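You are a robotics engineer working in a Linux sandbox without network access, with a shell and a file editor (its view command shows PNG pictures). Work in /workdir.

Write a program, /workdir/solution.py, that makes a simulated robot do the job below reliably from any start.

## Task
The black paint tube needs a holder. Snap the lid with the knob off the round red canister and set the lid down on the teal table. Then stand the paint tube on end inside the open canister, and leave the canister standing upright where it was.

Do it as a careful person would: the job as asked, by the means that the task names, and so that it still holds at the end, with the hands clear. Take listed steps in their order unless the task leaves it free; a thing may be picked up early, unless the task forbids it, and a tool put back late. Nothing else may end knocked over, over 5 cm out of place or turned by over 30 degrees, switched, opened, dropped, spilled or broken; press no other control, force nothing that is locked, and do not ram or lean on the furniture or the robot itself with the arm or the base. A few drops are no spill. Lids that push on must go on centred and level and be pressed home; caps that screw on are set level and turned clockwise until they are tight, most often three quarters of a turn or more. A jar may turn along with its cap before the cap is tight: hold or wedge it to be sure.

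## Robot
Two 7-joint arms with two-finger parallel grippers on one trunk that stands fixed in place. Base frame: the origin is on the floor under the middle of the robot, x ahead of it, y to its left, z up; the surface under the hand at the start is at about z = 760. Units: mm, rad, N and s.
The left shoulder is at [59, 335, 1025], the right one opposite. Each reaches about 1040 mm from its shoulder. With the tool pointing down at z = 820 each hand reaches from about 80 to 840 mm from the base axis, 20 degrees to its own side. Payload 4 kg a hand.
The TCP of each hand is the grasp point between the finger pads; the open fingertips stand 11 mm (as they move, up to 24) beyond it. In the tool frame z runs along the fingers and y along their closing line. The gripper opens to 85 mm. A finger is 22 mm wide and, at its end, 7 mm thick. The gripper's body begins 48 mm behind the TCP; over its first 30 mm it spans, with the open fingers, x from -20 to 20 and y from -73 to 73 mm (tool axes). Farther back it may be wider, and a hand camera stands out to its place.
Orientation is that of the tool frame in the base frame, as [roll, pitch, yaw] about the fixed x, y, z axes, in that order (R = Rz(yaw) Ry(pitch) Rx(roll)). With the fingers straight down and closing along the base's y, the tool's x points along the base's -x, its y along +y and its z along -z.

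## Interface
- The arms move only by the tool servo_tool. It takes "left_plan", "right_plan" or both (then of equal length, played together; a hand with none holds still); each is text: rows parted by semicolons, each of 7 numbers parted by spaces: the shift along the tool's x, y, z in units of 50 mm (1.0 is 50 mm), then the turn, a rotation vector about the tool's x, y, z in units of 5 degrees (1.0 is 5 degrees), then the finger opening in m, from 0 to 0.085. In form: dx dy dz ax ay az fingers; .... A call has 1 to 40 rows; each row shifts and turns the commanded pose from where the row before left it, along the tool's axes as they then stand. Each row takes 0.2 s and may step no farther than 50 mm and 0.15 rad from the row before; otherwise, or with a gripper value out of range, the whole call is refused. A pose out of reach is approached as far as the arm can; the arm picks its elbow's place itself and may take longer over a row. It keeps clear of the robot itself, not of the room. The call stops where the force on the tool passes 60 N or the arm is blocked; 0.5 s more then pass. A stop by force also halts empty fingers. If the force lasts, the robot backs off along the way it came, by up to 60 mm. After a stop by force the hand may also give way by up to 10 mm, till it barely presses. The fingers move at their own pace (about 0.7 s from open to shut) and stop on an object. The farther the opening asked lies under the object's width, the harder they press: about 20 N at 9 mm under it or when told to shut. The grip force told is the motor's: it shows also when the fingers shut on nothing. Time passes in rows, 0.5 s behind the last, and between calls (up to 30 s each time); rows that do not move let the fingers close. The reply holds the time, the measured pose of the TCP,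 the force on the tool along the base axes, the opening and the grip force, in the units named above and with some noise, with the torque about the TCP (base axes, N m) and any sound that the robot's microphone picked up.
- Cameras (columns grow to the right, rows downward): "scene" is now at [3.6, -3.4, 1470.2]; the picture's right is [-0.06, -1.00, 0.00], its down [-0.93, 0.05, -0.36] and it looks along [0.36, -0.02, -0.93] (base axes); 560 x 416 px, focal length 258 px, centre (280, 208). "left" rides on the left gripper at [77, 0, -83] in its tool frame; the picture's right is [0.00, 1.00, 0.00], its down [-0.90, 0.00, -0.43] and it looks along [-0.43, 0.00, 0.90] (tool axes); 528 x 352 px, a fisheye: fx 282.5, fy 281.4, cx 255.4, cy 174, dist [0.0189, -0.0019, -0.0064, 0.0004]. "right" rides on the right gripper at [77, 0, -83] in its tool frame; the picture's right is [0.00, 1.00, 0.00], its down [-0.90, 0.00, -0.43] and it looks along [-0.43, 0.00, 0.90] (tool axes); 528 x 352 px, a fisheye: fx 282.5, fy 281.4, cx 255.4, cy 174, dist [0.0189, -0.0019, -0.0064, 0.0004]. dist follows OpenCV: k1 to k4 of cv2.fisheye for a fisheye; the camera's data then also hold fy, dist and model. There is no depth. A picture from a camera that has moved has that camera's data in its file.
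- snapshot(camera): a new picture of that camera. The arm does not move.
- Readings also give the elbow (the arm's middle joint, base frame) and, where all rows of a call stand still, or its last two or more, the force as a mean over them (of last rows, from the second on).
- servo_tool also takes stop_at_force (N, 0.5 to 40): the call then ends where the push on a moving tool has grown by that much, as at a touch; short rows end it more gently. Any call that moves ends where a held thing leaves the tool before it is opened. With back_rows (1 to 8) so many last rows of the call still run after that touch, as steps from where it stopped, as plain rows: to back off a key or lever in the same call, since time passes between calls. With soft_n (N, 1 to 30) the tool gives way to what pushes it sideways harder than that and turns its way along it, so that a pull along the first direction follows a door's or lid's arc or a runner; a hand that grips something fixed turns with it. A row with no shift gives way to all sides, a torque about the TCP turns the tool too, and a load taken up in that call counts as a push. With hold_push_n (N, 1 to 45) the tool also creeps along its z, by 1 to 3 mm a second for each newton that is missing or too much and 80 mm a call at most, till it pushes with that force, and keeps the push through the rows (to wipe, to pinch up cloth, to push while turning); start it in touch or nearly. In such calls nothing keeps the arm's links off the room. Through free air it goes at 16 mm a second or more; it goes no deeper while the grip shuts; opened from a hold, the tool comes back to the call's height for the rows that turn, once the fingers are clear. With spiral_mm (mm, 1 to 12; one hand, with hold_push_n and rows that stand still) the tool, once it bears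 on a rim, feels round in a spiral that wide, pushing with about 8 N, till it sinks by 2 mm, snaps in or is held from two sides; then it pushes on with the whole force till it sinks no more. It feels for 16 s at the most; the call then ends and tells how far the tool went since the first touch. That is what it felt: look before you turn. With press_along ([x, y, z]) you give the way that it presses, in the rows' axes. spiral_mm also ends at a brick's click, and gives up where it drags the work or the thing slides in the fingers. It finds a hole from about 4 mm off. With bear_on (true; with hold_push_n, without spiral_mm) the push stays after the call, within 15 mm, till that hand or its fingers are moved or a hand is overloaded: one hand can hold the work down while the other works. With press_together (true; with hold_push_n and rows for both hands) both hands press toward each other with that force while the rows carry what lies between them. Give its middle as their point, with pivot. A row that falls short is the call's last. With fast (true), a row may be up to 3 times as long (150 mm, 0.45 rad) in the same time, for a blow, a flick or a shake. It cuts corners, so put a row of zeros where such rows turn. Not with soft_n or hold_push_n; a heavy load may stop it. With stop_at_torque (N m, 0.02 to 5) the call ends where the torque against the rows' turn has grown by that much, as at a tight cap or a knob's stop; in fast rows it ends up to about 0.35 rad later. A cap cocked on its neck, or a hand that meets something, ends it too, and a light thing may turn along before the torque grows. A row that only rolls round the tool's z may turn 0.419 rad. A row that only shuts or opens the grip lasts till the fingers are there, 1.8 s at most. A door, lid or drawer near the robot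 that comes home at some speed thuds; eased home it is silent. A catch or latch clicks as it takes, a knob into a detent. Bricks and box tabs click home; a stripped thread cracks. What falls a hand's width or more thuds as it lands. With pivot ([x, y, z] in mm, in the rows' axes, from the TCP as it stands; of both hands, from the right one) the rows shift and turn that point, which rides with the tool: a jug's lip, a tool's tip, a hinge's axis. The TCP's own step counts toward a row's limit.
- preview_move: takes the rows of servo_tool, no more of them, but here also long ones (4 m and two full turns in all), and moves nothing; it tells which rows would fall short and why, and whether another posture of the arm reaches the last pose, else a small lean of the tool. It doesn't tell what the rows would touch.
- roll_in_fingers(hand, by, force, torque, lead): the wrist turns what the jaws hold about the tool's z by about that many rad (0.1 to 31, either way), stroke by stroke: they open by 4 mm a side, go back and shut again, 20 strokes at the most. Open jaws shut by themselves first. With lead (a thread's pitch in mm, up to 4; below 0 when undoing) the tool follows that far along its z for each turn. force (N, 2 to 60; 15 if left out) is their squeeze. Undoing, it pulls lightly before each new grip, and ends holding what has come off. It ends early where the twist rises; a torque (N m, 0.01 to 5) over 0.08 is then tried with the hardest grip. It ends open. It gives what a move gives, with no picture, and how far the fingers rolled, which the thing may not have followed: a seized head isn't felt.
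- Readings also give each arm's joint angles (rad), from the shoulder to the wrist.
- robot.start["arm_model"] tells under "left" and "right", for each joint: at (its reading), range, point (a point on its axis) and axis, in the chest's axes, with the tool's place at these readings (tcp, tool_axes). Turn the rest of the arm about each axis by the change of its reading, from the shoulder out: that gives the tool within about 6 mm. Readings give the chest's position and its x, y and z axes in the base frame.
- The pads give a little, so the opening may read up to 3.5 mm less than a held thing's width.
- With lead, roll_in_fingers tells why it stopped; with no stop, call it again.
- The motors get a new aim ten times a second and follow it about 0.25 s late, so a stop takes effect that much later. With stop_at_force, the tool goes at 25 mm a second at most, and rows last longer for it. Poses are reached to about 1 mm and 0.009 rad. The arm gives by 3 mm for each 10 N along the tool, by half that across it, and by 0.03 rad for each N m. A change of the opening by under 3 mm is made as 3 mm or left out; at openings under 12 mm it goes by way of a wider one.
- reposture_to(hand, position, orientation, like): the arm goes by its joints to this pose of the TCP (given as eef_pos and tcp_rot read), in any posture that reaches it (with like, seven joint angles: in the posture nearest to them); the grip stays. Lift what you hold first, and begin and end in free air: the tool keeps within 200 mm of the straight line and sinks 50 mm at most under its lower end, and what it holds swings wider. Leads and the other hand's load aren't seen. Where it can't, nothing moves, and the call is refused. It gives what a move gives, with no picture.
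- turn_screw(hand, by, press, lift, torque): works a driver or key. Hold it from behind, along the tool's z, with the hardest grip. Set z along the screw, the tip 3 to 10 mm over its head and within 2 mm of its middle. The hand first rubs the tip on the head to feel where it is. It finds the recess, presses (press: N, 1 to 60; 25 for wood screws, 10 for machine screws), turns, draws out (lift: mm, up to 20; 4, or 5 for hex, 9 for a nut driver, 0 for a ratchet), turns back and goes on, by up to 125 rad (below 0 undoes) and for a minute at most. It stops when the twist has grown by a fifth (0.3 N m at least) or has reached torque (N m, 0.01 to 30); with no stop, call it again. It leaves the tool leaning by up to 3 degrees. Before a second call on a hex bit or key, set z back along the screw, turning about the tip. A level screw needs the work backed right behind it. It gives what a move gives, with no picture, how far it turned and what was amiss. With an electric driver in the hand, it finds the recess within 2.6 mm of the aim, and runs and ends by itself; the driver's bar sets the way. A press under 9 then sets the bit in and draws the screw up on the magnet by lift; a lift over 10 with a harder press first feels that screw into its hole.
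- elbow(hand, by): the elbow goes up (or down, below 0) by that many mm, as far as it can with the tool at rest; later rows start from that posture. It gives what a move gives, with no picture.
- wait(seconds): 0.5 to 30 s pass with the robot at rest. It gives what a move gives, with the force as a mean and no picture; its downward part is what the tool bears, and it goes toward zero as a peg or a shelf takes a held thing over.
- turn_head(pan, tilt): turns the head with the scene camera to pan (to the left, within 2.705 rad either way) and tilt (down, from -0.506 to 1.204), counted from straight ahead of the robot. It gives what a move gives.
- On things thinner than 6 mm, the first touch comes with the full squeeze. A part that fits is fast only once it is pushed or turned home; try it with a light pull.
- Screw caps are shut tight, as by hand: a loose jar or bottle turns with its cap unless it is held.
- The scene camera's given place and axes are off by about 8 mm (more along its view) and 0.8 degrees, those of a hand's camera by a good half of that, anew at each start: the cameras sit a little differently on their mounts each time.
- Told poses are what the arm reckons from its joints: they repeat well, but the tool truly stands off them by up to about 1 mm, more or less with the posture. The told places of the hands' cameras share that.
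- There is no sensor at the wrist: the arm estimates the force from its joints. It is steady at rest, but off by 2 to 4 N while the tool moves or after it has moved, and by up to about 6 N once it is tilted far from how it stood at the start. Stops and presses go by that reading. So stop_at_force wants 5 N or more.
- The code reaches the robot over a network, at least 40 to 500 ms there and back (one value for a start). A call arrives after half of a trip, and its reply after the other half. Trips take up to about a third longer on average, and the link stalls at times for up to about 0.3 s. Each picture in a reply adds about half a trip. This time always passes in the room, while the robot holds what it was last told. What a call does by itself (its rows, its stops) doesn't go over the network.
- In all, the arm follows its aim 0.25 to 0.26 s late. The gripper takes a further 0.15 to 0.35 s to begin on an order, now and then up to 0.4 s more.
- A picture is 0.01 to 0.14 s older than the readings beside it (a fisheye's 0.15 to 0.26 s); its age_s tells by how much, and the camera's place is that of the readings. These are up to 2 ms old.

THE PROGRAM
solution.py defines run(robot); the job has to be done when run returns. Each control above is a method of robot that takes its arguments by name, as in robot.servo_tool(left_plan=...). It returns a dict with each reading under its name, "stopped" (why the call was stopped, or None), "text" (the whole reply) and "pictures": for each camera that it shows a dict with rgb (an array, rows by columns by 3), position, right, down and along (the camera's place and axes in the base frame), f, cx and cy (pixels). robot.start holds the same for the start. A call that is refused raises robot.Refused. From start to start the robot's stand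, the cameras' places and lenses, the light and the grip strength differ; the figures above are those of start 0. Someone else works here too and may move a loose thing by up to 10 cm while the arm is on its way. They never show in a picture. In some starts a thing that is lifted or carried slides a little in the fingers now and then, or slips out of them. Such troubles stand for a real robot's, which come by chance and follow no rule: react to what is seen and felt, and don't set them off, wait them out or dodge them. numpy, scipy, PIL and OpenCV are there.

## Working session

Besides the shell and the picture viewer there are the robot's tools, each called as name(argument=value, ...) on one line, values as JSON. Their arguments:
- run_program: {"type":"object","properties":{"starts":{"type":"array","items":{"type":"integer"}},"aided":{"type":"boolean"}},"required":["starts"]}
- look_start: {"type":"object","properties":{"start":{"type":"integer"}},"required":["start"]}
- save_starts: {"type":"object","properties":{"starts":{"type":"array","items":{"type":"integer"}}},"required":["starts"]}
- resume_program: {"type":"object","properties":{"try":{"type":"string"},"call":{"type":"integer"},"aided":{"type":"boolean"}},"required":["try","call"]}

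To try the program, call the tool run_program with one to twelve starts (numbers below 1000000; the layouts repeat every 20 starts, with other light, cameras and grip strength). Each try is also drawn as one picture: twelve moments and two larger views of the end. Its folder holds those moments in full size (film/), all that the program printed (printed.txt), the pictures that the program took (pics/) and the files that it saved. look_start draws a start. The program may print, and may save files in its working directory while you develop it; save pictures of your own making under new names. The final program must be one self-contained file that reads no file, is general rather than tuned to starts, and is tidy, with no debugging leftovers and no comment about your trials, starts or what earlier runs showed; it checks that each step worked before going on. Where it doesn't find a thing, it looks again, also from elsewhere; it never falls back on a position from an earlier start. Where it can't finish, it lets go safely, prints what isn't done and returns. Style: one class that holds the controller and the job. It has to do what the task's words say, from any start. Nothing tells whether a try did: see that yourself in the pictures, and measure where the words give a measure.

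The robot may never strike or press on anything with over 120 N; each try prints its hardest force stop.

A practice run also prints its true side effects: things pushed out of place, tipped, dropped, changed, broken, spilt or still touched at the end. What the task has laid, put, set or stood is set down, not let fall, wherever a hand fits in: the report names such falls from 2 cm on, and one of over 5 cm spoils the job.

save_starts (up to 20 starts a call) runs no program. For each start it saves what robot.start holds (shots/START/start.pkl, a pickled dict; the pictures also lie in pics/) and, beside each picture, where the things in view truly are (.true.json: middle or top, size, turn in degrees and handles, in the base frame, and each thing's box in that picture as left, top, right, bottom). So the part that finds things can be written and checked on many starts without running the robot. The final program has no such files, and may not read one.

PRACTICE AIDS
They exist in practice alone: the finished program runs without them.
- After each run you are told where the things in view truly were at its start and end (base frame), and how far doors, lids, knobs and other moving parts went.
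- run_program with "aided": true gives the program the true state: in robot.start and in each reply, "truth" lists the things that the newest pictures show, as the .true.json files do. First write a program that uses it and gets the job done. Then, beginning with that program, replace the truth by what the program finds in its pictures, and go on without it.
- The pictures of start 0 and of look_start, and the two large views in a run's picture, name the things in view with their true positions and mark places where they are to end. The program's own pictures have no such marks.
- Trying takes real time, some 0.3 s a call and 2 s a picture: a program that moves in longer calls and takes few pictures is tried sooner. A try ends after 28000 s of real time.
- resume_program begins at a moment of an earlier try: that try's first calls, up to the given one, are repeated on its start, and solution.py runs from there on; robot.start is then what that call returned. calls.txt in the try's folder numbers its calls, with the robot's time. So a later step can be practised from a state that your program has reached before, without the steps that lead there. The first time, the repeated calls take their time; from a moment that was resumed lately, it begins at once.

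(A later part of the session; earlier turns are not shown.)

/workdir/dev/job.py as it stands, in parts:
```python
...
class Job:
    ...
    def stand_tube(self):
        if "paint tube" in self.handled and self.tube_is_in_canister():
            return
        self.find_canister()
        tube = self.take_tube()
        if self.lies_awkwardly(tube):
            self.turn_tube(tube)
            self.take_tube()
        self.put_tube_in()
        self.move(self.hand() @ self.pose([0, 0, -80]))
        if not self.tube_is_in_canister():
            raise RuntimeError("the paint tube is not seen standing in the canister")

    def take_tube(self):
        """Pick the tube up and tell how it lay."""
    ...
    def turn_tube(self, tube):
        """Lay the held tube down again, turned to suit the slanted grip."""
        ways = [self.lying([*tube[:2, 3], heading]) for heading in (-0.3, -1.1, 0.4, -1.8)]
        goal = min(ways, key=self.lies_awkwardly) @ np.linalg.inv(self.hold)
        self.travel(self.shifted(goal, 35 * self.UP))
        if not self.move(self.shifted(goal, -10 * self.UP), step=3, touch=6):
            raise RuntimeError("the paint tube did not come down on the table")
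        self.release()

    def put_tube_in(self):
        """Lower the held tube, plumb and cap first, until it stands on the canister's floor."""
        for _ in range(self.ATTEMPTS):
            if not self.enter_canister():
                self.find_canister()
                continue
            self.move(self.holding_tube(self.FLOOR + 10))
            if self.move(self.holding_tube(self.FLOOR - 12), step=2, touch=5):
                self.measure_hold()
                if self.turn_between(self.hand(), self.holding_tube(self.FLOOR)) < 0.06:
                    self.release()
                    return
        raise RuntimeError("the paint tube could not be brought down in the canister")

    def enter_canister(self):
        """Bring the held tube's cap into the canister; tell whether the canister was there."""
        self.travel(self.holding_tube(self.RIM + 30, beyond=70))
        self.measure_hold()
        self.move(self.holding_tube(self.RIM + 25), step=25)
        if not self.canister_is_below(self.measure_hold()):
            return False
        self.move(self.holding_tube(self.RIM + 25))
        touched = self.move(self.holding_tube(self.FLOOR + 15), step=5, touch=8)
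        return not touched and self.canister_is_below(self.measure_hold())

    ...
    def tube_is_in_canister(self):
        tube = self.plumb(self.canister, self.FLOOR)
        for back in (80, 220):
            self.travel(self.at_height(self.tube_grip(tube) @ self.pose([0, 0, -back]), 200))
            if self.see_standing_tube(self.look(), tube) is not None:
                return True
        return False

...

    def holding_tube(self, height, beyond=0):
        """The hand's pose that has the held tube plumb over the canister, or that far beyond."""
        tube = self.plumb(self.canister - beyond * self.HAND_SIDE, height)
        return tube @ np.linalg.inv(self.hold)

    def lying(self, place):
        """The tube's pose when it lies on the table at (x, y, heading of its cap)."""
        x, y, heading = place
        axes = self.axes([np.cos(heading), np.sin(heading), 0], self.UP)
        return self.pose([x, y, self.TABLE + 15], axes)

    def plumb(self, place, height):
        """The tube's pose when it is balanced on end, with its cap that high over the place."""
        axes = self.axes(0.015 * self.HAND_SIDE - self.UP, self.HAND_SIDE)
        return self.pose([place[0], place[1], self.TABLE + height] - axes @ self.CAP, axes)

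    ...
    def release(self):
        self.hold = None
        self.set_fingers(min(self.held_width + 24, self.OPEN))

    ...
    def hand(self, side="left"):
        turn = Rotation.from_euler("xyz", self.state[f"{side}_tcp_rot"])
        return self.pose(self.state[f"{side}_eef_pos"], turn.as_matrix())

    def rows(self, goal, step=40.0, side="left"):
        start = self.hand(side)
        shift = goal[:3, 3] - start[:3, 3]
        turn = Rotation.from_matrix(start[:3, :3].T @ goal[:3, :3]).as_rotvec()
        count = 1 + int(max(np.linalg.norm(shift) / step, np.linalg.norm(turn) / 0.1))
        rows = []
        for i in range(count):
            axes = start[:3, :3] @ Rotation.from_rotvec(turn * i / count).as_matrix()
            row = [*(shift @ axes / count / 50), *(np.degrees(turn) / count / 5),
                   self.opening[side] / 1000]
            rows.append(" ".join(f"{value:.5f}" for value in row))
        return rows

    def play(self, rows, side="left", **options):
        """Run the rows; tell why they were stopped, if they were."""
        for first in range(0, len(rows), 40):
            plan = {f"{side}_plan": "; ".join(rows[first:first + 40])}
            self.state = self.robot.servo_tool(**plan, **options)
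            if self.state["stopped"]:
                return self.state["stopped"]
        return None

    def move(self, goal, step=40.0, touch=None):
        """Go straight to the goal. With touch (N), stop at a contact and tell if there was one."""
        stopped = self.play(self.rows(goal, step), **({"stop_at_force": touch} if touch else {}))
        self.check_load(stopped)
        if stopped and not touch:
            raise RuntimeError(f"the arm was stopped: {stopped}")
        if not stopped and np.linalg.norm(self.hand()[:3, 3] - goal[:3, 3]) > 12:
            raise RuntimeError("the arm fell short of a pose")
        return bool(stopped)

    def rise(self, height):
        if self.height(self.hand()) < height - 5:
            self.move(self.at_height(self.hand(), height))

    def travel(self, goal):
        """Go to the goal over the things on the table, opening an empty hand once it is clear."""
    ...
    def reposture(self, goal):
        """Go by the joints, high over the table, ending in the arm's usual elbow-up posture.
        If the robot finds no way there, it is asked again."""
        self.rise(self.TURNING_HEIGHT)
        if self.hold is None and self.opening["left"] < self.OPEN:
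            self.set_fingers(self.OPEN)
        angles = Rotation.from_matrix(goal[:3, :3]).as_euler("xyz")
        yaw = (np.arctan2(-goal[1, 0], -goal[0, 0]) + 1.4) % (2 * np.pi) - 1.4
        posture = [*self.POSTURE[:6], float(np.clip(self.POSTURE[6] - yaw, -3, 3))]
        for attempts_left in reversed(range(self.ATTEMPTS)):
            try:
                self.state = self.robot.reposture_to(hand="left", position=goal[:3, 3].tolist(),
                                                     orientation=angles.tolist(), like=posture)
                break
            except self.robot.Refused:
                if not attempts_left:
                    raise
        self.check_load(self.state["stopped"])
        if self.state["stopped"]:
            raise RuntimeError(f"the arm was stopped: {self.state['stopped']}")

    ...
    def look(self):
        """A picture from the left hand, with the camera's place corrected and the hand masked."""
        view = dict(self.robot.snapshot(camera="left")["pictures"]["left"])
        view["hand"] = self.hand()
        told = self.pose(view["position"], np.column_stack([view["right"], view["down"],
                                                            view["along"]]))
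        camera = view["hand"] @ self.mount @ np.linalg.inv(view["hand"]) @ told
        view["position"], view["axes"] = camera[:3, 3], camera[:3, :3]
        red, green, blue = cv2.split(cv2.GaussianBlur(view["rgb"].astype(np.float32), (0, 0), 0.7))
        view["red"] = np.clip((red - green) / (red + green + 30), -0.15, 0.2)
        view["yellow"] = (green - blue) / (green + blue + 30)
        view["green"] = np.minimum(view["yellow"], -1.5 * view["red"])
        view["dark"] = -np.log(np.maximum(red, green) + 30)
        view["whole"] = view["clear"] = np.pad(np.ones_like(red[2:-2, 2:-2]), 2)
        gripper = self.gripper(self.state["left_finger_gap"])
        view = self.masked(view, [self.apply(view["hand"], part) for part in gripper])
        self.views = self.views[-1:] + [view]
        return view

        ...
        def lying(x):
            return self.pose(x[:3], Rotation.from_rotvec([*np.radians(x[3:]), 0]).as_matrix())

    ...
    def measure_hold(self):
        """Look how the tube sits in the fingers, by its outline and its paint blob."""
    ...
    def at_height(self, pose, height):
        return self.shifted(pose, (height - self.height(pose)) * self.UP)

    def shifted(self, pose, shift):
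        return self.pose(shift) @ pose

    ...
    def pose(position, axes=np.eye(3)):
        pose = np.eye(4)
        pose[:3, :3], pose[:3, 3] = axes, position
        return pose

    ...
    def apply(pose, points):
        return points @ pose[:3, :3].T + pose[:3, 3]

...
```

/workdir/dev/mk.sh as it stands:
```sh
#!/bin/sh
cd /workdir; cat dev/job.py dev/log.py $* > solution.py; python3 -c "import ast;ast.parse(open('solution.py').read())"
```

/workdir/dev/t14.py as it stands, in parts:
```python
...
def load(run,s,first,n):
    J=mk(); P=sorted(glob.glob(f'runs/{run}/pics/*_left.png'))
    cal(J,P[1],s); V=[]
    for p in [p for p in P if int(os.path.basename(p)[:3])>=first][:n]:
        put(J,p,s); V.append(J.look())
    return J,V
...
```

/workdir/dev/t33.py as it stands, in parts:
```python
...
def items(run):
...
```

resume_program(try="058_start129", call=42, aided=true)

```text
start 129: the program ran to its end; ended at 69 s after 1 calls; force stops 0; side effects: paint tube was dropped, not set down; picture: runs/059_start129/film.png
truly, at the start (base frame, mm): canister middle [420.0, 110.0, 800.0], turned 90.0 degrees; paint tube middle [379.0, -140.0, 775.0], turned 160.0 degrees; stapler arm middle [419.0, 331.0, 801.0], turned to -0.0 degrees (shut 0.0, open 9.0); box lid middle [620.0, 350.0, 857.0], turned 102.0 degrees; lid middle [420.0, 110.0, 848.0], turned 90.0 degrees; stapler middle [420.0, 330.0, 776.0], turned 110.0 degrees; gift box middle [620.0, 350.0, 808.0], turned 102.0 degrees; craft kit in cellophane middle [585.0, -81.0, 765.0], turned 66.0 degrees; craft kit in cellophane middle [604.0, -208.0, 768.0], turned 68.0 degrees; disc sander plug middle [482.0, 600.0, 845.0], turned 90.0 degrees; paper gift bag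 middle [512.0, -514.0, 874.0]
truly, at the end (base frame, mm): canister middle [420.0, 109.0, 800.0], turned 90.0 degrees; paint tube middle [326.0, -55.0, 771.0], turned -120.0 degrees; oval tin top [420.0, 109.0, 764.0], turned 90.0 degrees; craft kit in cellophane middle [585.0, -81.0, 765.0], turned 66.0 degrees; paper gift bag middle [512.0, -514.0, 874.0]; craft kit in cellophane middle [604.0, -208.0, 768.0], turned 68.0 degrees; paper gift bag middle [608.0, -506.0, 874.0]; lid middle [593.0, 160.0, 782.0], turned 90.0 degrees; paper gift bag middle [534.0, -647.0, 874.0]; paper gift bag middle [608.0, -639.0, 874.0]
truly, parts that move: stapler arm turns from 0 (shut) to 9 (open) degrees: -0 at the start, -0 to -0 on the way, -0 at the end
[{'name': 'paint tube', 'centre': [326.0, -55.0, 771.0], 'size': [139.0, 37.0, 32.0], 'yaw': -120.0, 'tilt': 135, 'foot_top_z': [739.0, 803.0]}, {'name': 'lid', 'centre': [593.0, 160.0, 782.0], 'size': [91.0, 91.0, 44.0], 'yaw': 90.0, 'tilt': 0, 'foot_top_z': [760.0, 804.0], 'handles': [[593.0, 160.0, 799.0]]}]
[313.8, -74.6, 964.7] 0.0 .31, 0.05, 0.03]
right_finger_gap: 85.2
right_grip_force: 0.0
right_joint angles: [-1.422, 0.407, -1.632, 1.269, 0.426, 1.871, 3.061]
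right_elbow: [71.9, -489.8, 1413.9]
chest position: [0.2, 0.1, 1024.8]
chest axes: [[1.0, 0.0, 0.0], [0.0, 1.0, 0.0], [0.0, 0.0, 1.0]]
head pan, tilt: [-0.002, 1.201]
```

resume_program(try="044_start35", call=22, aided=true)

```text
start 35: the program ran to its end; ended at 33 s after 1 calls; force stops 0; side effects: none; picture: runs/060_start35/film.png
truly, at the start (base frame, mm): canister middle [370.0, 110.0, 800.0], turned 90.0 degrees; paint tube middle [329.0, -140.0, 775.0], turned 160.0 degrees; box lid middle [570.0, 350.0, 857.0], turned 102.0 degrees; lid middle [370.0, 110.0, 848.0], turned 90.0 degrees; stapler arm middle [369.0, 331.0, 801.0], turned to -0.0 degrees (shut 0.0, open 9.0); gift box middle [570.0, 350.0, 808.0], turned 102.0 degrees; stapler middle [370.0, 330.0, 776.0], turned 110.0 degrees; craft kit in cellophane middle [535.0, -81.0, 765.0], turned 66.0 degrees; craft kit in cellophane middle [554.0, -208.0, 768.0], turned 68.0 degrees; disc sander plug middle [432.0, 600.0, 845.0], turned 90.0 degrees; paper gift bag middle [462.0, -514.0, 874.0]; paper gift bag middle [558.0, -506.0, 874.0]; craft kit in cellophane middle [691.0, -127.0, 771.0], turned 66.0 degrees; disc sander cord middle [593.0, 572.0, 768.0]; craft kit in cellophane middle [677.0, -270.0, 773.0], turned 75.0 degrees
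truly, at the end (base frame, mm): canister middle [370.0, 110.0, 800.0], turned 90.0 degrees; paint tube middle [329.0, -140.0, 775.0], turned 160.0 degrees; oval tin top [370.0, 110.0, 764.0], turned 90.0 degrees; lid middle [483.0, 167.0, 782.0], turned 101.0 degrees; box lid middle [570.0, 350.0, 857.0], turned 102.0 degrees; stapler arm middle [369.0, 331.0, 801.0], turned to -0.0 degrees (shut 0.0, open 9.0); gift box middle [570.0, 350.0, 808.0], turned 102.0 degrees; stapler middle [370.0, 330.0, 776.0], turned 110.0 degrees; paper gift bag middle [462.0, -514.0, 874.0]; craft kit in cellophane middle [535.0, -81.0, 765.0], turned 66.0 degrees; paper gift bag middle [558.0, -506.0, 874.0]; paper gift bag middle [484.0, -647.0, 874.0]; paper gift bag middle [558.0, -639.0, 874.0]; paper gift bag middle [637.0, -508.0, 874.0]
truly, parts that move: stapler arm turns from 0 (shut) to 9 (open) degrees: -0 at the start, -0 to -0 on the way, -0 at the end
[{'name': 'paint tube', 'centre': [329.0, -140.0, 775.0], 'size': [139.0, 37.0, 32.0], 'yaw': 160.0, 'tilt': 1, 'foot_top_z': [758.0, 793.0]}, {'name': 'lid', 'centre': [483.0, 167.0, 782.0], 'size': [91.0, 91.0, 44.0], 'yaw': 101.0, 'tilt': 0, 'foot_top_z': [760.0, 804.0], 'handles': [[483.0, 167.0, 799.0]]}]
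[491.8, 147.2, 1010.2] 85.1 ight_joint angles: [-1.421, 0.401, -1.627, 1.267, 0.424, 1.868, 3.06]
right_elbow: [71.9, -488.1, 1415.0]
left joints allow a turn about the tool's z of: [1.222, -6.283]
chest position: [0.0, -0.1, 1024.9]
chest axes: [[1.0, 0.0, 0.0], [0.0, 1.0, 0.0], [0.0, 0.0, 1.0]]
head pan, tilt: [0.084, 1.201]
```

```bash
cd /workdir && cat runs/058_start122/calls.txt | sed 's/ s / /; s/servo_tool/sv/; s/reposture_to/rp/; s/snapshot/PIC/' | tr '\n' ';'; cat > solution.py <<'E'
def run(robot):
    print(robot.start['left_eef_pos'],robot.start['left_finger_gap'])
    robot.servo_tool(left_plan='0 0 0 0 0 0 0.06;'*4+'0 0 0 0 0 0 0.06')
    robot.servo_tool(left_plan='0 0 -0.8 0 0 0 0.06;0 0 -0.8 0 0 0 0.06')
    robot.wait(seconds=2)
E
python3 - <<'E'
import pickle,numpy as np
D=pickle.load(open('/workdir/shots/2/start.pkl','rb'))
print(D['arm_model']['left'] if len(str(D['arm_model']['left']))<2000 else str(D['arm_model']['left'])[:2000])
E
```

```text
1 1.2 sv;2 4.4 sv;3 6.9 rp;4 7.0 PIC;5 8.0 rp;6 8.1 PIC;7 9.6 rp;8 9.7 PIC;9 11.2 sv;10 11.3 PIC;11 13.1 sv;12 15.8 sv;13 15.9 PIC;14 17.8 sv;15 19.4 sv;16 21.0 sv;17 26.0 sv;18 28.8 sv;19 29.9 wait;20 31.5 sv;21 33.6 sv;22 34.9 sv;23 36.7 sv;24 36.8 PIC;25 38.9 sv;26 40.6 rp;27 40.7 PIC;28 41.9 rp;29 42.0 PIC;30 46.4 rp;31 46.5 PIC;32 50.2 sv;33 51.4 sv;34 51.5 PIC;35 53.9 sv;36 57.0 sv;37 57.1 PIC;38 59.7 sv;39 61.1 sv;40 62.7 sv;41 68.4 rp;42 69.2 sv;43 69.3 PIC;44 70.7 sv;45 70.8 PIC;46 71.8 sv;47 76.0 sv;48 76.1 PIC;49 77.0 sv;50 78.9 sv;51 80.0 wait;52 80.1 PIC;53 82.0 sv;54 83.3 sv;55 84.4 sv;56 85.7 sv;57 85.8 PIC;{'at': [0.04311, 0.08936, -0.25203, 1.54182, 0.02129, 1.5139, 2.84646], 'range': [[-3.05433, 3.05433], [-2.19911, 2.19911], [-3.05433, 3.05433], [0.03491, 2.53073], [-3.05433, 3.05433], [-2.04204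, 2.04204], [-3.05433, 3.05433]], 'point': [[60.0, 330.0, -128.4], [60.2, 335.4, 0.0], [79.3, 340.9, 209.5], [96.2, 334.0, 419.2], [293.4, 267.3, 407.3], [394.6, 236.4, 401.2], [394.3, 236.1, 233.8]], 'axis': [[0.0, 0.0, -1.0], [0.043, 0.9991, 0.0], [0.0892, -0.0038, 0.996], [0.2898, 0.9568, -0.0223], [0.9551, -0.2906, -0.0577], [0.291, 0.9567, -0.001], [-0.0011, -0.0007, -1.0]], 'slides': [False, False, False, False, False, False, False], 'tcp': [394.2, 236.0, 91.7], 'tool_axes': [[-1.0, 0.0002, 0.0011], [0.0002, 1.0, -0.0007], [-0.0011, -0.0007, -1.0]]}
```

resume_program(try="058_start122", call=16)

```text
start 122: the program ran to its end; ended at 27 s after 3 calls; force stops 0; side effects: none; picture: runs/061_start122/film.png
truly, at the start (base frame, mm): canister middle [370.0, 110.0, 800.0], turned 90.0 degrees; paint tube middle [329.0, -140.0, 775.0], turned 160.0 degrees; lid middle [370.0, 110.0, 848.0], turned 90.0 degrees; stapler arm middle [370.0, 331.0, 801.0], turned to -0.0 degrees (shut 0.0, open 9.0); box lid middle [570.0, 350.0, 857.0], turned 102.0 degrees; craft kit in cellophane middle [535.0, -81.0, 765.0], turned 66.0 degrees; stapler middle [370.0, 330.0, 776.0], turned 110.0 degrees; gift box middle [570.0, 350.0, 808.0], turned 102.0 degrees; craft kit in cellophane middle [554.0, -208.0, 768.0], turned 68.0 degrees; craft kit in cellophane middle [691.0, -127.0, 771.0], turned 66.0 degrees
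truly, at the end (base frame, mm): canister middle [369.0, 110.0, 800.0], turned 90.0 degrees; paint tube middle [329.0, -140.0, 775.0], turned 160.0 degrees; oval tin top [369.0, 110.0, 764.0], turned 90.0 degrees; lid middle [471.0, 139.0, 782.0], turned 90.0 degrees; box lid middle [570.0, 350.0, 857.0], turned 102.0 degrees; stapler arm middle [370.0, 331.0, 801.0], turned to -0.0 degrees (shut 0.0, open 9.0); gift box middle [570.0, 350.0, 808.0], turned 102.0 degrees; stapler middle [370.0, 330.0, 776.0], turned 110.0 degrees; paper gift bag middle [461.0, -514.0, 874.0]; craft kit in cellophane middle [535.0, -81.0, 765.0], turned 66.0 degrees; paper gift bag middle [558.0, -507.0, 874.0]; paper gift bag middle [484.0, -648.0, 874.0]; paper gift bag middle [558.0, -640.0, 874.0]; paper gift bag middle [637.0, -509.0, 874.0]; craft kit in cellophane middle [554.0, -208.0, 768.0], turned 68.0 degrees
truly, parts that move: stapler arm turns from 0 (shut) to 9 (open) degrees: -0 at the start, -0 to -0 on the way, -0 at the end
[471.5, 139.7, 906.7] 20.5
```

resume_program(try="058_start122", call=46)

```text
start 122: the program ran to its end; ended at 77 s after 3 calls; force stops 0; side effects: none; picture: runs/062_start122/film.png
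truly, at the start (base frame, mm): canister middle [370.0, 110.0, 800.0], turned 90.0 degrees; paint tube middle [329.0, -140.0, 775.0], turned 160.0 degrees; lid middle [370.0, 110.0, 848.0], turned 90.0 degrees; stapler arm middle [370.0, 331.0, 801.0], turned to -0.0 degrees (shut 0.0, open 9.0); box lid middle [570.0, 350.0, 857.0], turned 102.0 degrees; craft kit in cellophane middle [535.0, -81.0, 765.0], turned 66.0 degrees; stapler middle [370.0, 330.0, 776.0], turned 110.0 degrees; gift box middle [570.0, 350.0, 808.0], turned 102.0 degrees; craft kit in cellophane middle [554.0, -208.0, 768.0], turned 68.0 degrees; craft kit in cellophane middle [691.0, -127.0, 771.0], turned 66.0 degrees
truly, at the end (base frame, mm): canister middle [369.0, 109.0, 800.0], turned 90.0 degrees; paint tube middle [365.0, 100.0, 833.0], turned -105.0 degrees; oval tin top [369.0, 109.0, 764.0], turned 90.0 degrees; stapler arm middle [370.0, 331.0, 801.0], turned to -0.0 degrees (shut 0.0, open 9.0); lid middle [544.0, 159.0, 782.0], turned 90.0 degrees; stapler middle [370.0, 330.0, 776.0], turned 110.0 degrees; box lid middle [570.0, 350.0, 857.0], turned 102.0 degrees; gift box middle [570.0, 350.0, 808.0], turned 102.0 degrees; paper gift bag middle [461.0, -514.0, 874.0]; paper gift bag middle [558.0, -507.0, 874.0]; paper gift bag middle [484.0, -648.0, 874.0]; paper gift bag middle [558.0, -640.0, 874.0]; craft kit in cellophane middle [535.0, -81.0, 765.0], turned 66.0 degrees; paper gift bag middle [637.0, -509.0, 874.0]; disc sander plug middle [432.0, 600.0, 845.0], turned 90.0 degrees
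truly, parts that move: stapler arm turns from 0 (shut) to 9 (open) degrees: -0 at the start, -0 to -0 on the way, -0 at the end
[369.5, 121.1, 965.4] 35.5
```

```bash
cd /workdir && cat > dev/x10.py <<'E'
class X(Logged):
    def set_lid_down(s,spot,over):
        if s.canister[0]>345: return super().set_lid_down(spot,over)
        print('lid let fall')
        s.move(s.at_height(s.hand(),148),step=8)
        s.move(s.pose([*spot,s.TABLE+148],s.hand()[:3,:3]),step=25)
        lid=s.hand()@s.hold; s.release(); return s.at_height(lid,0)
    def put_tube_in(s):
        if s.canister[0]<345: return super().put_tube_in()
        print('tube let fall')
        s.travel(s.holding_tube(s.RIM+30,beyond=70)); s.measure_hold()
        s.move(s.holding_tube(s.RIM+25),step=25); s.release()
def run(robot): X(robot).run()
E
sh dev/mk.sh dev/x10.py
```

```text
(no output)
```

run_program(starts=[122,123], aided=true)

```text
start 122: the program ran to its end; ended at 70 s after 48 calls; force stops 0; side effects: none; picture: runs/063_start122/film.png
truly, at the start (base frame, mm): canister middle [370.0, 110.0, 800.0], turned 90.0 degrees; paint tube middle [329.0, -140.0, 775.0], turned 160.0 degrees; lid middle [370.0, 110.0, 848.0], turned 90.0 degrees; stapler arm middle [370.0, 331.0, 801.0], turned to -0.0 degrees (shut 0.0, open 9.0); box lid middle [570.0, 350.0, 857.0], turned 102.0 degrees; craft kit in cellophane middle [535.0, -81.0, 765.0], turned 66.0 degrees; stapler middle [370.0, 330.0, 776.0], turned 110.0 degrees; gift box middle [570.0, 350.0, 808.0], turned 102.0 degrees; craft kit in cellophane middle [554.0, -208.0, 768.0], turned 68.0 degrees; craft kit in cellophane middle [691.0, -127.0, 771.0], turned 66.0 degrees
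truly, at the end (base frame, mm): canister middle [370.0, 108.0, 800.0], turned 89.0 degrees; paint tube middle [366.0, 101.0, 833.0], turned -97.0 degrees; oval tin top [370.0, 108.0, 764.0], turned 89.0 degrees; stapler arm middle [370.0, 331.0, 801.0], turned to -0.0 degrees (shut 0.0, open 9.0); lid middle [544.0, 155.0, 782.0], turned 90.0 degrees; stapler middle [370.0, 330.0, 776.0], turned 110.0 degrees; box lid middle [570.0, 350.0, 857.0], turned 102.0 degrees; gift box middle [570.0, 350.0, 808.0], turned 102.0 degrees; paper gift bag middle [461.0, -514.0, 874.0]; paper gift bag middle [558.0, -507.0, 874.0]; paper gift bag middle [484.0, -648.0, 874.0]; craft kit in cellophane middle [535.0, -81.0, 765.0], turned 66.0 degrees; paper gift bag middle [558.0, -640.0, 874.0]; paper gift bag middle [637.0, -509.0, 874.0]; disc sander plug middle [432.0, 600.0, 845.0], turned 90.0 degrees
truly, parts that move: stapler arm turns from 0 (shut) to 9 (open) degrees: -0 at the start, -0 to -0 on the way, -0 at the end
tube let fall
Done: the lid lies on the table and the paint tube stands in the canister.

start 123: the program ran to its end; ended at 84 s after 54 calls; force stops 0; side effects: none; picture: runs/063_start123/film.png
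truly, at the start (base frame, mm): canister middle [320.0, 110.0, 800.0], turned 90.0 degrees; paint tube middle [279.0, -140.0, 775.0], turned 160.0 degrees; oval tin top [320.0, 110.0, 764.0], turned 90.0 degrees; box lid middle [520.0, 350.0, 857.0], turned 102.0 degrees; gift box middle [520.0, 350.0, 808.0], turned 102.0 degrees; craft kit in cellophane middle [485.0, -81.0, 765.0], turned 66.0 degrees; lid middle [320.0, 110.0, 848.0], turned 90.0 degrees; stapler arm middle [320.0, 331.0, 801.0], turned to -0.0 degrees (shut 0.0, open 9.0); craft kit in cellophane middle [504.0, -208.0, 768.0], turned 68.0 degrees; craft kit in cellophane middle [641.0, -127.0, 771.0], turned 66.0 degrees; stapler middle [320.0, 330.0, 776.0], turned 110.0 degrees; craft kit in cellophane middle [627.0, -270.0, 773.0], turned 75.0 degrees; disc sander plug middle [382.0, 600.0, 845.0], turned 90.0 degrees; disc sander cord middle [543.0, 572.0, 768.0]; craft kit in cellophane middle [818.0, -203.0, 774.0], turned 63.0 degrees; paper gift bag middle [508.0, -507.0, 874.0]
truly, at the end (base frame, mm): canister middle [320.0, 109.0, 800.0], turned 90.0 degrees; paint tube middle [320.0, 110.0, 833.0], turned -118.0 degrees; oval tin top [320.0, 109.0, 764.0], turned 90.0 degrees; stapler arm middle [320.0, 331.0, 801.0], turned to -0.0 degrees (shut 0.0, open 9.0); lid middle [492.0, 163.0, 782.0], turned 89.0 degrees; stapler middle [320.0, 330.0, 776.0], turned 110.0 degrees; box lid middle [520.0, 350.0, 857.0], turned 102.0 degrees; gift box middle [520.0, 350.0, 808.0], turned 102.0 degrees; paper gift bag middle [411.0, -514.0, 874.0]; paper gift bag middle [508.0, -507.0, 874.0]; paper gift bag middle [434.0, -648.0, 874.0]; paper gift bag middle [587.0, -509.0, 874.0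]; paper gift bag middle [508.0, -640.0, 874.0]; craft kit in cellophane middle [485.0, -81.0, 765.0], turned 66.0 degrees; paper gift bag middle [583.0, -643.0, 874.0]; paper gift bag middle [657.0, -502.0, 874.0]
truly, parts that move: stapler arm turns from 0 (shut) to 9 (open) degrees: -0 at the start, -0 to -0 on the way, -0 at the end
lid let fall
Done: the lid lies on the table and the paint tube stands in the canister.
```

```bash
cd /workdir && cat > solution.py <<'E'
def run(robot):
    for plan in ('0 0 0 0 0 1 0; 0 0 -0.5 0 0 1 0', '; '.join(['0 0 0 0 0 1.1 0']*38), '; '.join(['0 0 0 1.1 0 0 0']*38)):
        r=robot.preview_move(left_plan=plan)
        print({k:v for k,v in r.items() if not k.startswith(('left_','right_','chest','head'))})
E
cat dev/x4.py
```

```text
class X(Logged):
    """lays the tube down anew with another heading, then does the tube step"""
    def run(s):
        s.persist(s.get_ready); s.persist(s.remove_lid)
        k=int(abs(s.robot.start['left_eef_pos'][0]*100)); rng=np.random.default_rng(k)
        s.lies_awkwardly=lambda t:True; s.take_tube()
        a=np.radians(HEAD[k%len(HEAD)]+rng.uniform(-15,15))
        p=s.canister[:2]+[rng.uniform(-45,-10),rng.uniform(-270,-150)]
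        new=s.pose([*p,775],s.axes([np.cos(a),np.sin(a),0],s.UP))
        print('laid',p.round(),round(np.degrees(a)))
        G=s.tube_grip(new); s.travel(s.shifted(G,40*s.UP)); s.move(s.shifted(G,-10*s.UP),step=4,touch=6); s.release(); s.let_go()
        del s.lies_awkwardly; s.log('=====')
        print(s.persist(s.stand_tube))
HEAD=[20,60,100,140,180,215,260]
def run(robot):
    try: X(robot).run()
    except Exception as e: print('crash',repr(e))
```

resume_program(try="058_start122", call=39)

```text
start 122: the program ran to its end; ended at 61 s after 3 calls; force stops 0; side effects: paint tube is still touched; picture: runs/064_start122/film.png
truly, at the start (base frame, mm): canister middle [370.0, 110.0, 800.0], turned 90.0 degrees; paint tube middle [329.0, -140.0, 775.0], turned 160.0 degrees; lid middle [370.0, 110.0, 848.0], turned 90.0 degrees; stapler arm middle [370.0, 331.0, 801.0], turned to -0.0 degrees (shut 0.0, open 9.0); box lid middle [570.0, 350.0, 857.0], turned 102.0 degrees; craft kit in cellophane middle [535.0, -81.0, 765.0], turned 66.0 degrees; stapler middle [370.0, 330.0, 776.0], turned 110.0 degrees; gift box middle [570.0, 350.0, 808.0], turned 102.0 degrees; craft kit in cellophane middle [554.0, -208.0, 768.0], turned 68.0 degrees; craft kit in cellophane middle [691.0, -127.0, 771.0], turned 66.0 degrees
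truly, at the end (base frame, mm): canister middle [369.0, 110.0, 800.0], turned 90.0 degrees; paint tube middle [329.0, -140.0, 805.0], turned 160.0 degrees; oval tin top [369.0, 110.0, 764.0], turned 90.0 degrees; craft kit in cellophane middle [535.0, -81.0, 765.0], turned 66.0 degrees; craft kit in cellophane middle [554.0, -208.0, 768.0], turned 68.0 degrees; paper gift bag middle [461.0, -514.0, 874.0]; lid middle [544.0, 159.0, 782.0], turned 90.0 degrees; paper gift bag middle [558.0, -507.0, 874.0]; paper gift bag middle [484.0, -648.0, 874.0]; paper gift bag middle [558.0, -640.0, 874.0]; paper gift bag middle [637.0, -509.0, 874.0]; craft kit in cellophane middle [691.0, -127.0, 771.0], turned 66.0 degrees; craft kit in cellophane middle [677.0, -270.0, 773.0], turned 75.0 degrees
truly, parts that move: stapler arm turns from 0 (shut) to 9 (open) degrees: -0 at the start, -0 to -0 on the way, -0 at the end
{'stopped': None, 'text': 'every row is in reach', 'every row is in reach': '', 'pictures': {}}
{'stopped': None, 'text': 'left hand would fall short: row 22, 23, 24, 25, 26, 27, 28, 29, 30, 31, 32, 33, 34, 35, 36, 37, 38 (row 22: joint 7 at its end (1 is at the shoulder); short by 0.0 mm and 0.087 rad; another posture of the arm reaches the last pose)', 'left hand would fall short': 'row 22, 23, 24, 25, 26, 27, 28, 29, 30, 31, 32, 33, 34, 35, 36, 37, 38 (row 22: joint 7 at its end (1 is at the shoulder); short by 0.0 mm and 0.087 rad; another posture of the arm reaches the last pose)', 'pictures': {}}
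{'stopped': None, 'text': 'left hand would fall short: row 29, 30, 31, 32, 33, 34, 35, 36, 37, 38 (row 29: joint 2, 6 at its end (1 is at the shoulder); short by 1.0 mm and 0.087 rad; no clear posture reaches the last pose from here)', 'left hand would fall short': 'row 29, 30, 31, 32, 33, 34, 35, 36, 37, 38 (row 29: joint 2, 6 at its end (1 is at the shoulder); short by 1.0 mm and 0.087 rad; no clear posture reaches the last pose from here)', 'pictures': {}}
```

```bash
cd /workdir && python3 - <<'E'
s=open('dev/job.py').read()
def rep(a,b):
    global s
    assert s.count(a)==1,a
    s=s.replace(a,b)
rep('''            self.take_tube()
        self.put_tube_in()
''','''            self.take_tube()
        self.upend_tube()
        self.put_tube_in()
''')
rep('''        self.travel(self.shifted(goal, 35 * self.UP))
        if not self.move(self.shifted(goal, -10''','''        self.swing(self.shifted(goal, 30 * self.UP), self.WAIST)
        if not self.move(self.shifted(goal, -10''')
rep('''    def put_tube_in(self):
''','''    def upend_tube(self):
        """Turn the held tube cap down, over the place where it lay."""
        cap = self.apply(self.hand() @ self.hold, self.CAP)
        self.swing(self.holding_tube(cap[2] - self.TABLE, cap), self.CAP)

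    def put_tube_in(self):
''')
rep('''        self.travel(self.holding_tube(self.RIM + 30, beyond=70))
''','''        self.travel(self.holding_tube(self.RIM + 30, self.canister - 100 * self.HAND_SIDE))
''')
a=s[s.index('    def holding_tube(self, height, beyond=0):'):s.index('    def lying(self, place):')]
rep(a,'''    def holding_tube(self, height, place=None):
        """The hand's pose that has the held tube plumb over the canister. Over another place
        the tube leans, so that it would come to lie on the table if it slipped."""
        tube = self.on_end(self.canister, height) if place is None else self.on_end(place, height, 0.4)
        return tube @ np.linalg.inv(self.hold)

'''.replace('''        tube = self.on_end(self.canister, height) if place is None else self.on_end(place, height, 0.4)
        return tube @ np.linalg.inv(self.hold)
''','''        if place is None:
            return self.on_end(self.canister, height) @ np.linalg.inv(self.hold)
        return self.on_end(place, height, lean=0.4) @ np.linalg.inv(self.hold)
'''))
rep('''    def plumb(self, place, height):
        """The tube's pose when it is balanced on end, with its cap that high over the place."""
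        axes = self.axes(0.015 * self.HAND_SIDE - self.UP, self.HAND_SIDE)
''','''    def on_end(self, place, height, lean=0.015):
        """The tube's pose with its cap that high over the place, by default balanced on it."""
        axes = self.axes(lean * self.HAND_SIDE - self.UP, self.HAND_SIDE)
''')
rep("tube = self.plumb(self.canister, self.FLOOR)","tube = self.on_end(self.canister, self.FLOOR)")
a=s[s.index('    def rows(self, goal'):s.index('    def play(self, rows')]
rep(a,'''    def rows(self, goal, step=40.0, side="left", pivot=np.zeros(3)):
        """Rows to the goal that take the pivot, a point in the tool frame, along a straight line."""
        change = np.linalg.inv(self.hand(side) @ self.pose(pivot)) @ goal @ self.pose(pivot)
        shift, turn = change[:3, 3], Rotation.from_matrix(change[:3, :3]).as_rotvec()
        count = 1 + int(max(np.linalg.norm(shift) / step, np.linalg.norm(turn) / 0.1))
        way = [self.pose(share * shift, Rotation.from_rotvec(share * turn).as_matrix())
               @ self.pose(-pivot) for share in np.linspace(0, 1, count + 1)]
        rows = [[*(np.linalg.inv(before) @ after)[:3, 3] / 50, *np.degrees(turn) / count / 5,
                 self.opening[side] / 1000] for before, after in zip(way, way[1:])]
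        return [" ".join(f"{value:.5f}" for value in row) for row in rows]

'''.replace("Rows to the goal that take the pivot, a point in the tool frame, along a straight line.","Rows to the goal that take the pivot, a point in the tool frame, straight there."))
rep('''    def move(self, goal, step=40.0, touch=None):
        """Go straight to the goal. With touch (N), stop at a contact and tell if there was one."""
        stopped = self.play(self.rows(goal, step), **({"stop_at_force": touch} if touch else {}))
''','''    def move(self, goal, step=40.0, touch=None, pivot=np.zeros(3)):
        """Go straight to the goal. With touch (N), stop at a contact and tell if there was one."""
        rows = self.rows(goal, step, pivot=pivot)
        stopped = self.play(rows, **({"stop_at_force": touch} if touch else {}))
''')
rep('''    def rise(self, height):
''','''    def swing(self, goal, point):
        """Turn the held thing about a point of it, staying low so that a slip does no harm.
        Only if the joints do not allow that, go high over the table."""
        pivot = self.apply(self.hold, point)
        plan = "; ".join(self.rows(goal, pivot=pivot))
        if "fall short" in self.robot.preview_move(left_plan=plan)["text"]:
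            self.travel(goal)
        else:
            self.move(goal, pivot=pivot)

    def rise(self, height):
''')
open('dev/job.py','w').write(s)
E
awk 'length>100' dev/job.py; grep -n "plumb\|beyond" dev/job.py; sh dev/mk.sh
```

```text
227:        """Lower the held tube, plumb and cap first, until it stands on the canister's floor."""
289:        if that is underneath, by the skirt where it is plumb."""
321:        """The hand's pose that has the held tube plumb over the canister. Over another place
```

run_program(starts=[122,123,128,125], aided=true)

```text
start 122: the program ran to its end; ended at 80 s after 58 calls; force stops 0; side effects: none; picture: runs/065_start122/film.png
truly, at the start (base frame, mm): canister middle [370.0, 110.0, 800.0], turned 90.0 degrees; paint tube middle [329.0, -140.0, 775.0], turned 160.0 degrees; lid middle [370.0, 110.0, 848.0], turned 90.0 degrees; stapler arm middle [370.0, 331.0, 801.0], turned to -0.0 degrees (shut 0.0, open 9.0); box lid middle [570.0, 350.0, 857.0], turned 102.0 degrees; craft kit in cellophane middle [535.0, -81.0, 765.0], turned 66.0 degrees; stapler middle [370.0, 330.0, 776.0], turned 110.0 degrees; gift box middle [570.0, 350.0, 808.0], turned 102.0 degrees; craft kit in cellophane middle [554.0, -208.0, 768.0], turned 68.0 degrees; craft kit in cellophane middle [691.0, -127.0, 771.0], turned 66.0 degrees
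truly, at the end (base frame, mm): canister middle [370.0, 108.0, 800.0], turned 90.0 degrees; paint tube middle [367.0, 110.0, 833.0], turned -121.0 degrees; oval tin top [370.0, 108.0, 764.0], turned 90.0 degrees; stapler arm middle [370.0, 331.0, 801.0], turned to -0.0 degrees (shut 0.0, open 9.0); lid middle [545.0, 154.0, 782.0], turned 90.0 degrees; stapler middle [370.0, 330.0, 776.0], turned 110.0 degrees; box lid middle [570.0, 350.0, 857.0], turned 102.0 degrees; gift box middle [570.0, 350.0, 808.0], turned 102.0 degrees; paper gift bag middle [461.0, -514.0, 874.0]; paper gift bag middle [558.0, -507.0, 874.0]; paper gift bag middle [484.0, -648.0, 874.0]; craft kit in cellophane middle [535.0, -81.0, 765.0], turned 66.0 degrees; paper gift bag middle [558.0, -640.0, 874.0]; paper gift bag middle [637.0, -509.0, 874.0]; disc sander plug middle [432.0, 600.0, 845.0], turned 90.0 degrees
truly, parts that move: stapler arm turns from 0 (shut) to 9 (open) degrees: -0 at the start, -0 to -0 on the way, -0 at the end
Done: the lid lies on the table and the paint tube stands in the canister.

start 123: the program ran to its end; ended at 96 s after 58 calls; force stops 0; side effects: none; picture: runs/065_start123/film.png
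truly, at the start (base frame, mm): canister middle [320.0, 110.0, 800.0], turned 90.0 degrees; paint tube middle [279.0, -140.0, 775.0], turned 160.0 degrees; oval tin top [320.0, 110.0, 764.0], turned 90.0 degrees; box lid middle [520.0, 350.0, 857.0], turned 102.0 degrees; gift box middle [520.0, 350.0, 808.0], turned 102.0 degrees; craft kit in cellophane middle [485.0, -81.0, 765.0], turned 66.0 degrees; lid middle [320.0, 110.0, 848.0], turned 90.0 degrees; stapler arm middle [320.0, 331.0, 801.0], turned to -0.0 degrees (shut 0.0, open 9.0); craft kit in cellophane middle [504.0, -208.0, 768.0], turned 68.0 degrees; craft kit in cellophane middle [641.0, -127.0, 771.0], turned 66.0 degrees; stapler middle [320.0, 330.0, 776.0], turned 110.0 degrees; craft kit in cellophane middle [627.0, -270.0, 773.0], turned 75.0 degrees; disc sander plug middle [382.0, 600.0, 845.0], turned 90.0 degrees; disc sander cord middle [543.0, 572.0, 768.0]; craft kit in cellophane middle [818.0, -203.0, 774.0], turned 63.0 degrees; paper gift bag middle [508.0, -507.0, 874.0]
truly, at the end (base frame, mm): canister middle [319.0, 109.0, 800.0], turned 90.0 degrees; paint tube middle [321.0, 112.0, 833.0], turned -116.0 degrees; oval tin top [319.0, 109.0, 764.0], turned 90.0 degrees; stapler arm middle [320.0, 331.0, 801.0], turned to -0.0 degrees (shut 0.0, open 9.0); lid middle [490.0, 163.0, 782.0], turned 90.0 degrees; stapler middle [320.0, 330.0, 776.0], turned 110.0 degrees; box lid middle [520.0, 350.0, 857.0], turned 102.0 degrees; gift box middle [520.0, 350.0, 808.0], turned 102.0 degrees; paper gift bag middle [411.0, -514.0, 874.0]; paper gift bag middle [508.0, -507.0, 874.0]; paper gift bag middle [434.0, -648.0, 874.0]; paper gift bag middle [587.0, -509.0, 874.0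]; paper gift bag middle [508.0, -640.0, 874.0]; craft kit in cellophane middle [485.0, -81.0, 765.0], turned 66.0 degrees; paper gift bag middle [583.0, -643.0, 874.0]; paper gift bag middle [657.0, -502.0, 874.0]
truly, parts that move: stapler arm turns from 0 (shut) to 9 (open) degrees: -0 at the start, -0 to -0 on the way, -0 at the end
Done: the lid lies on the table and the paint tube stands in the canister.

start 128: the program ran to its end; ended at 84 s after 58 calls; force stops 0; side effects: none; picture: runs/065_start128/film.png
truly, at the start (base frame, mm): canister middle [370.0, 60.0, 800.0], turned 90.0 degrees; paint tube middle [329.0, -190.0, 775.0], turned 160.0 degrees; oval tin top [370.0, 60.0, 764.0], turned 90.0 degrees; box lid middle [570.0, 300.0, 857.0], turned 102.0 degrees; craft kit in cellophane middle [554.0, -258.0, 768.0], turned 68.0 degrees; craft kit in cellophane middle [535.0, -131.0, 765.0], turned 66.0 degrees; stapler arm middle [369.0, 281.0, 801.0], turned to -0.0 degrees (shut 0.0, open 9.0); gift box middle [570.0, 300.0, 808.0], turned 102.0 degrees; lid middle [370.0, 60.0, 848.0], turned 90.0 degrees; stapler middle [370.0, 280.0, 776.0], turned 110.0 degrees; paper gift bag middle [558.0, -556.0, 874.0]; paper gift bag middle [462.0, -564.0, 874.0]; craft kit in cellophane middle [677.0, -320.0, 773.0], turned 75.0 degrees; craft kit in cellophane middle [691.0, -177.0, 771.0], turned 66.0 degrees; disc sander plug middle [432.0, 550.0, 845.0], turned 90.0 degrees; paper gift bag middle [637.0, -558.0, 874.0]
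truly, at the end (base frame, mm): canister middle [370.0, 59.0, 800.0], turned 90.0 degrees; paint tube middle [365.0, 62.0, 833.0], turned -125.0 degrees; oval tin top [370.0, 59.0, 764.0], turned 90.0 degrees; stapler arm middle [369.0, 281.0, 801.0], turned to -0.0 degrees (shut 0.0, open 9.0); lid middle [538.0, 108.0, 782.0], turned 90.0 degrees; stapler middle [370.0, 280.0, 776.0], turned 110.0 degrees; box lid middle [570.0, 300.0, 857.0], turned 102.0 degrees; gift box middle [570.0, 300.0, 808.0], turned 102.0 degrees; paper gift bag middle [462.0, -564.0, 874.0]; paper gift bag middle [558.0, -556.0, 874.0]; craft kit in cellophane middle [535.0, -131.0, 765.0], turned 66.0 degrees; paper gift bag middle [484.0, -697.0, 874.0]; paper gift bag middle [637.0, -558.0, 874.0]; paper gift bag middle [558.0, -689.0, 874.0]
truly, parts that move: stapler arm turns from 0 (shut) to 9 (open) degrees: -0 at the start, -0 to -0 on the way, -0 at the end
Done: the lid lies on the table and the paint tube stands in the canister.

start 125: the program ran to its end; ended at 84 s after 60 calls; force stops 0; side effects: none; picture: runs/065_start125/film.png
truly, at the start (base frame, mm): canister middle [420.0, 110.0, 800.0], turned 90.0 degrees; paint tube middle [379.0, -140.0, 775.0], turned 160.0 degrees; stapler arm middle [419.0, 331.0, 801.0], turned to -0.0 degrees (shut 0.0, open 9.0); box lid middle [620.0, 350.0, 857.0], turned 102.0 degrees; lid middle [420.0, 110.0, 848.0], turned 90.0 degrees; stapler middle [420.0, 330.0, 776.0], turned 110.0 degrees; gift box middle [620.0, 350.0, 808.0], turned 102.0 degrees; disc sander plug middle [482.0, 600.0, 845.0], turned 90.0 degrees; craft kit in cellophane middle [585.0, -81.0, 765.0], turned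 66.0 degrees; craft kit in cellophane middle [604.0, -208.0, 768.0], turned 68.0 degrees; paper gift bag middle [512.0, -514.0, 874.0]
truly, at the end (base frame, mm): canister middle [420.0, 109.0, 800.0], turned 90.0 degrees; paint tube middle [419.0, 109.0, 833.0], turned -119.0 degrees; oval tin top [420.0, 109.0, 764.0], turned 90.0 degrees; stapler arm middle [419.0, 331.0, 801.0], turned to -0.0 degrees (shut 0.0, open 9.0); lid middle [590.0, 164.0, 782.0], turned 90.0 degrees; stapler middle [420.0, 330.0, 776.0], turned 110.0 degrees; box lid middle [620.0, 350.0, 857.0], turned 102.0 degrees; gift box middle [620.0, 350.0, 808.0], turned 102.0 degrees; paper gift bag middle [512.0, -514.0, 874.0]; craft kit in cellophane middle [585.0, -81.0, 765.0], turned 66.0 degrees; paper gift bag middle [608.0, -506.0, 874.0]; paper gift bag middle [534.0, -647.0, 874.0]; paper gift bag middle [608.0, -639.0, 874.0]
truly, parts that move: stapler arm turns from 0 (shut) to 9 (open) degrees: -0 at the start, -0 to -0 on the way, -0 at the end
Done: the lid lies on the table and the paint tube stands in the canister.
```

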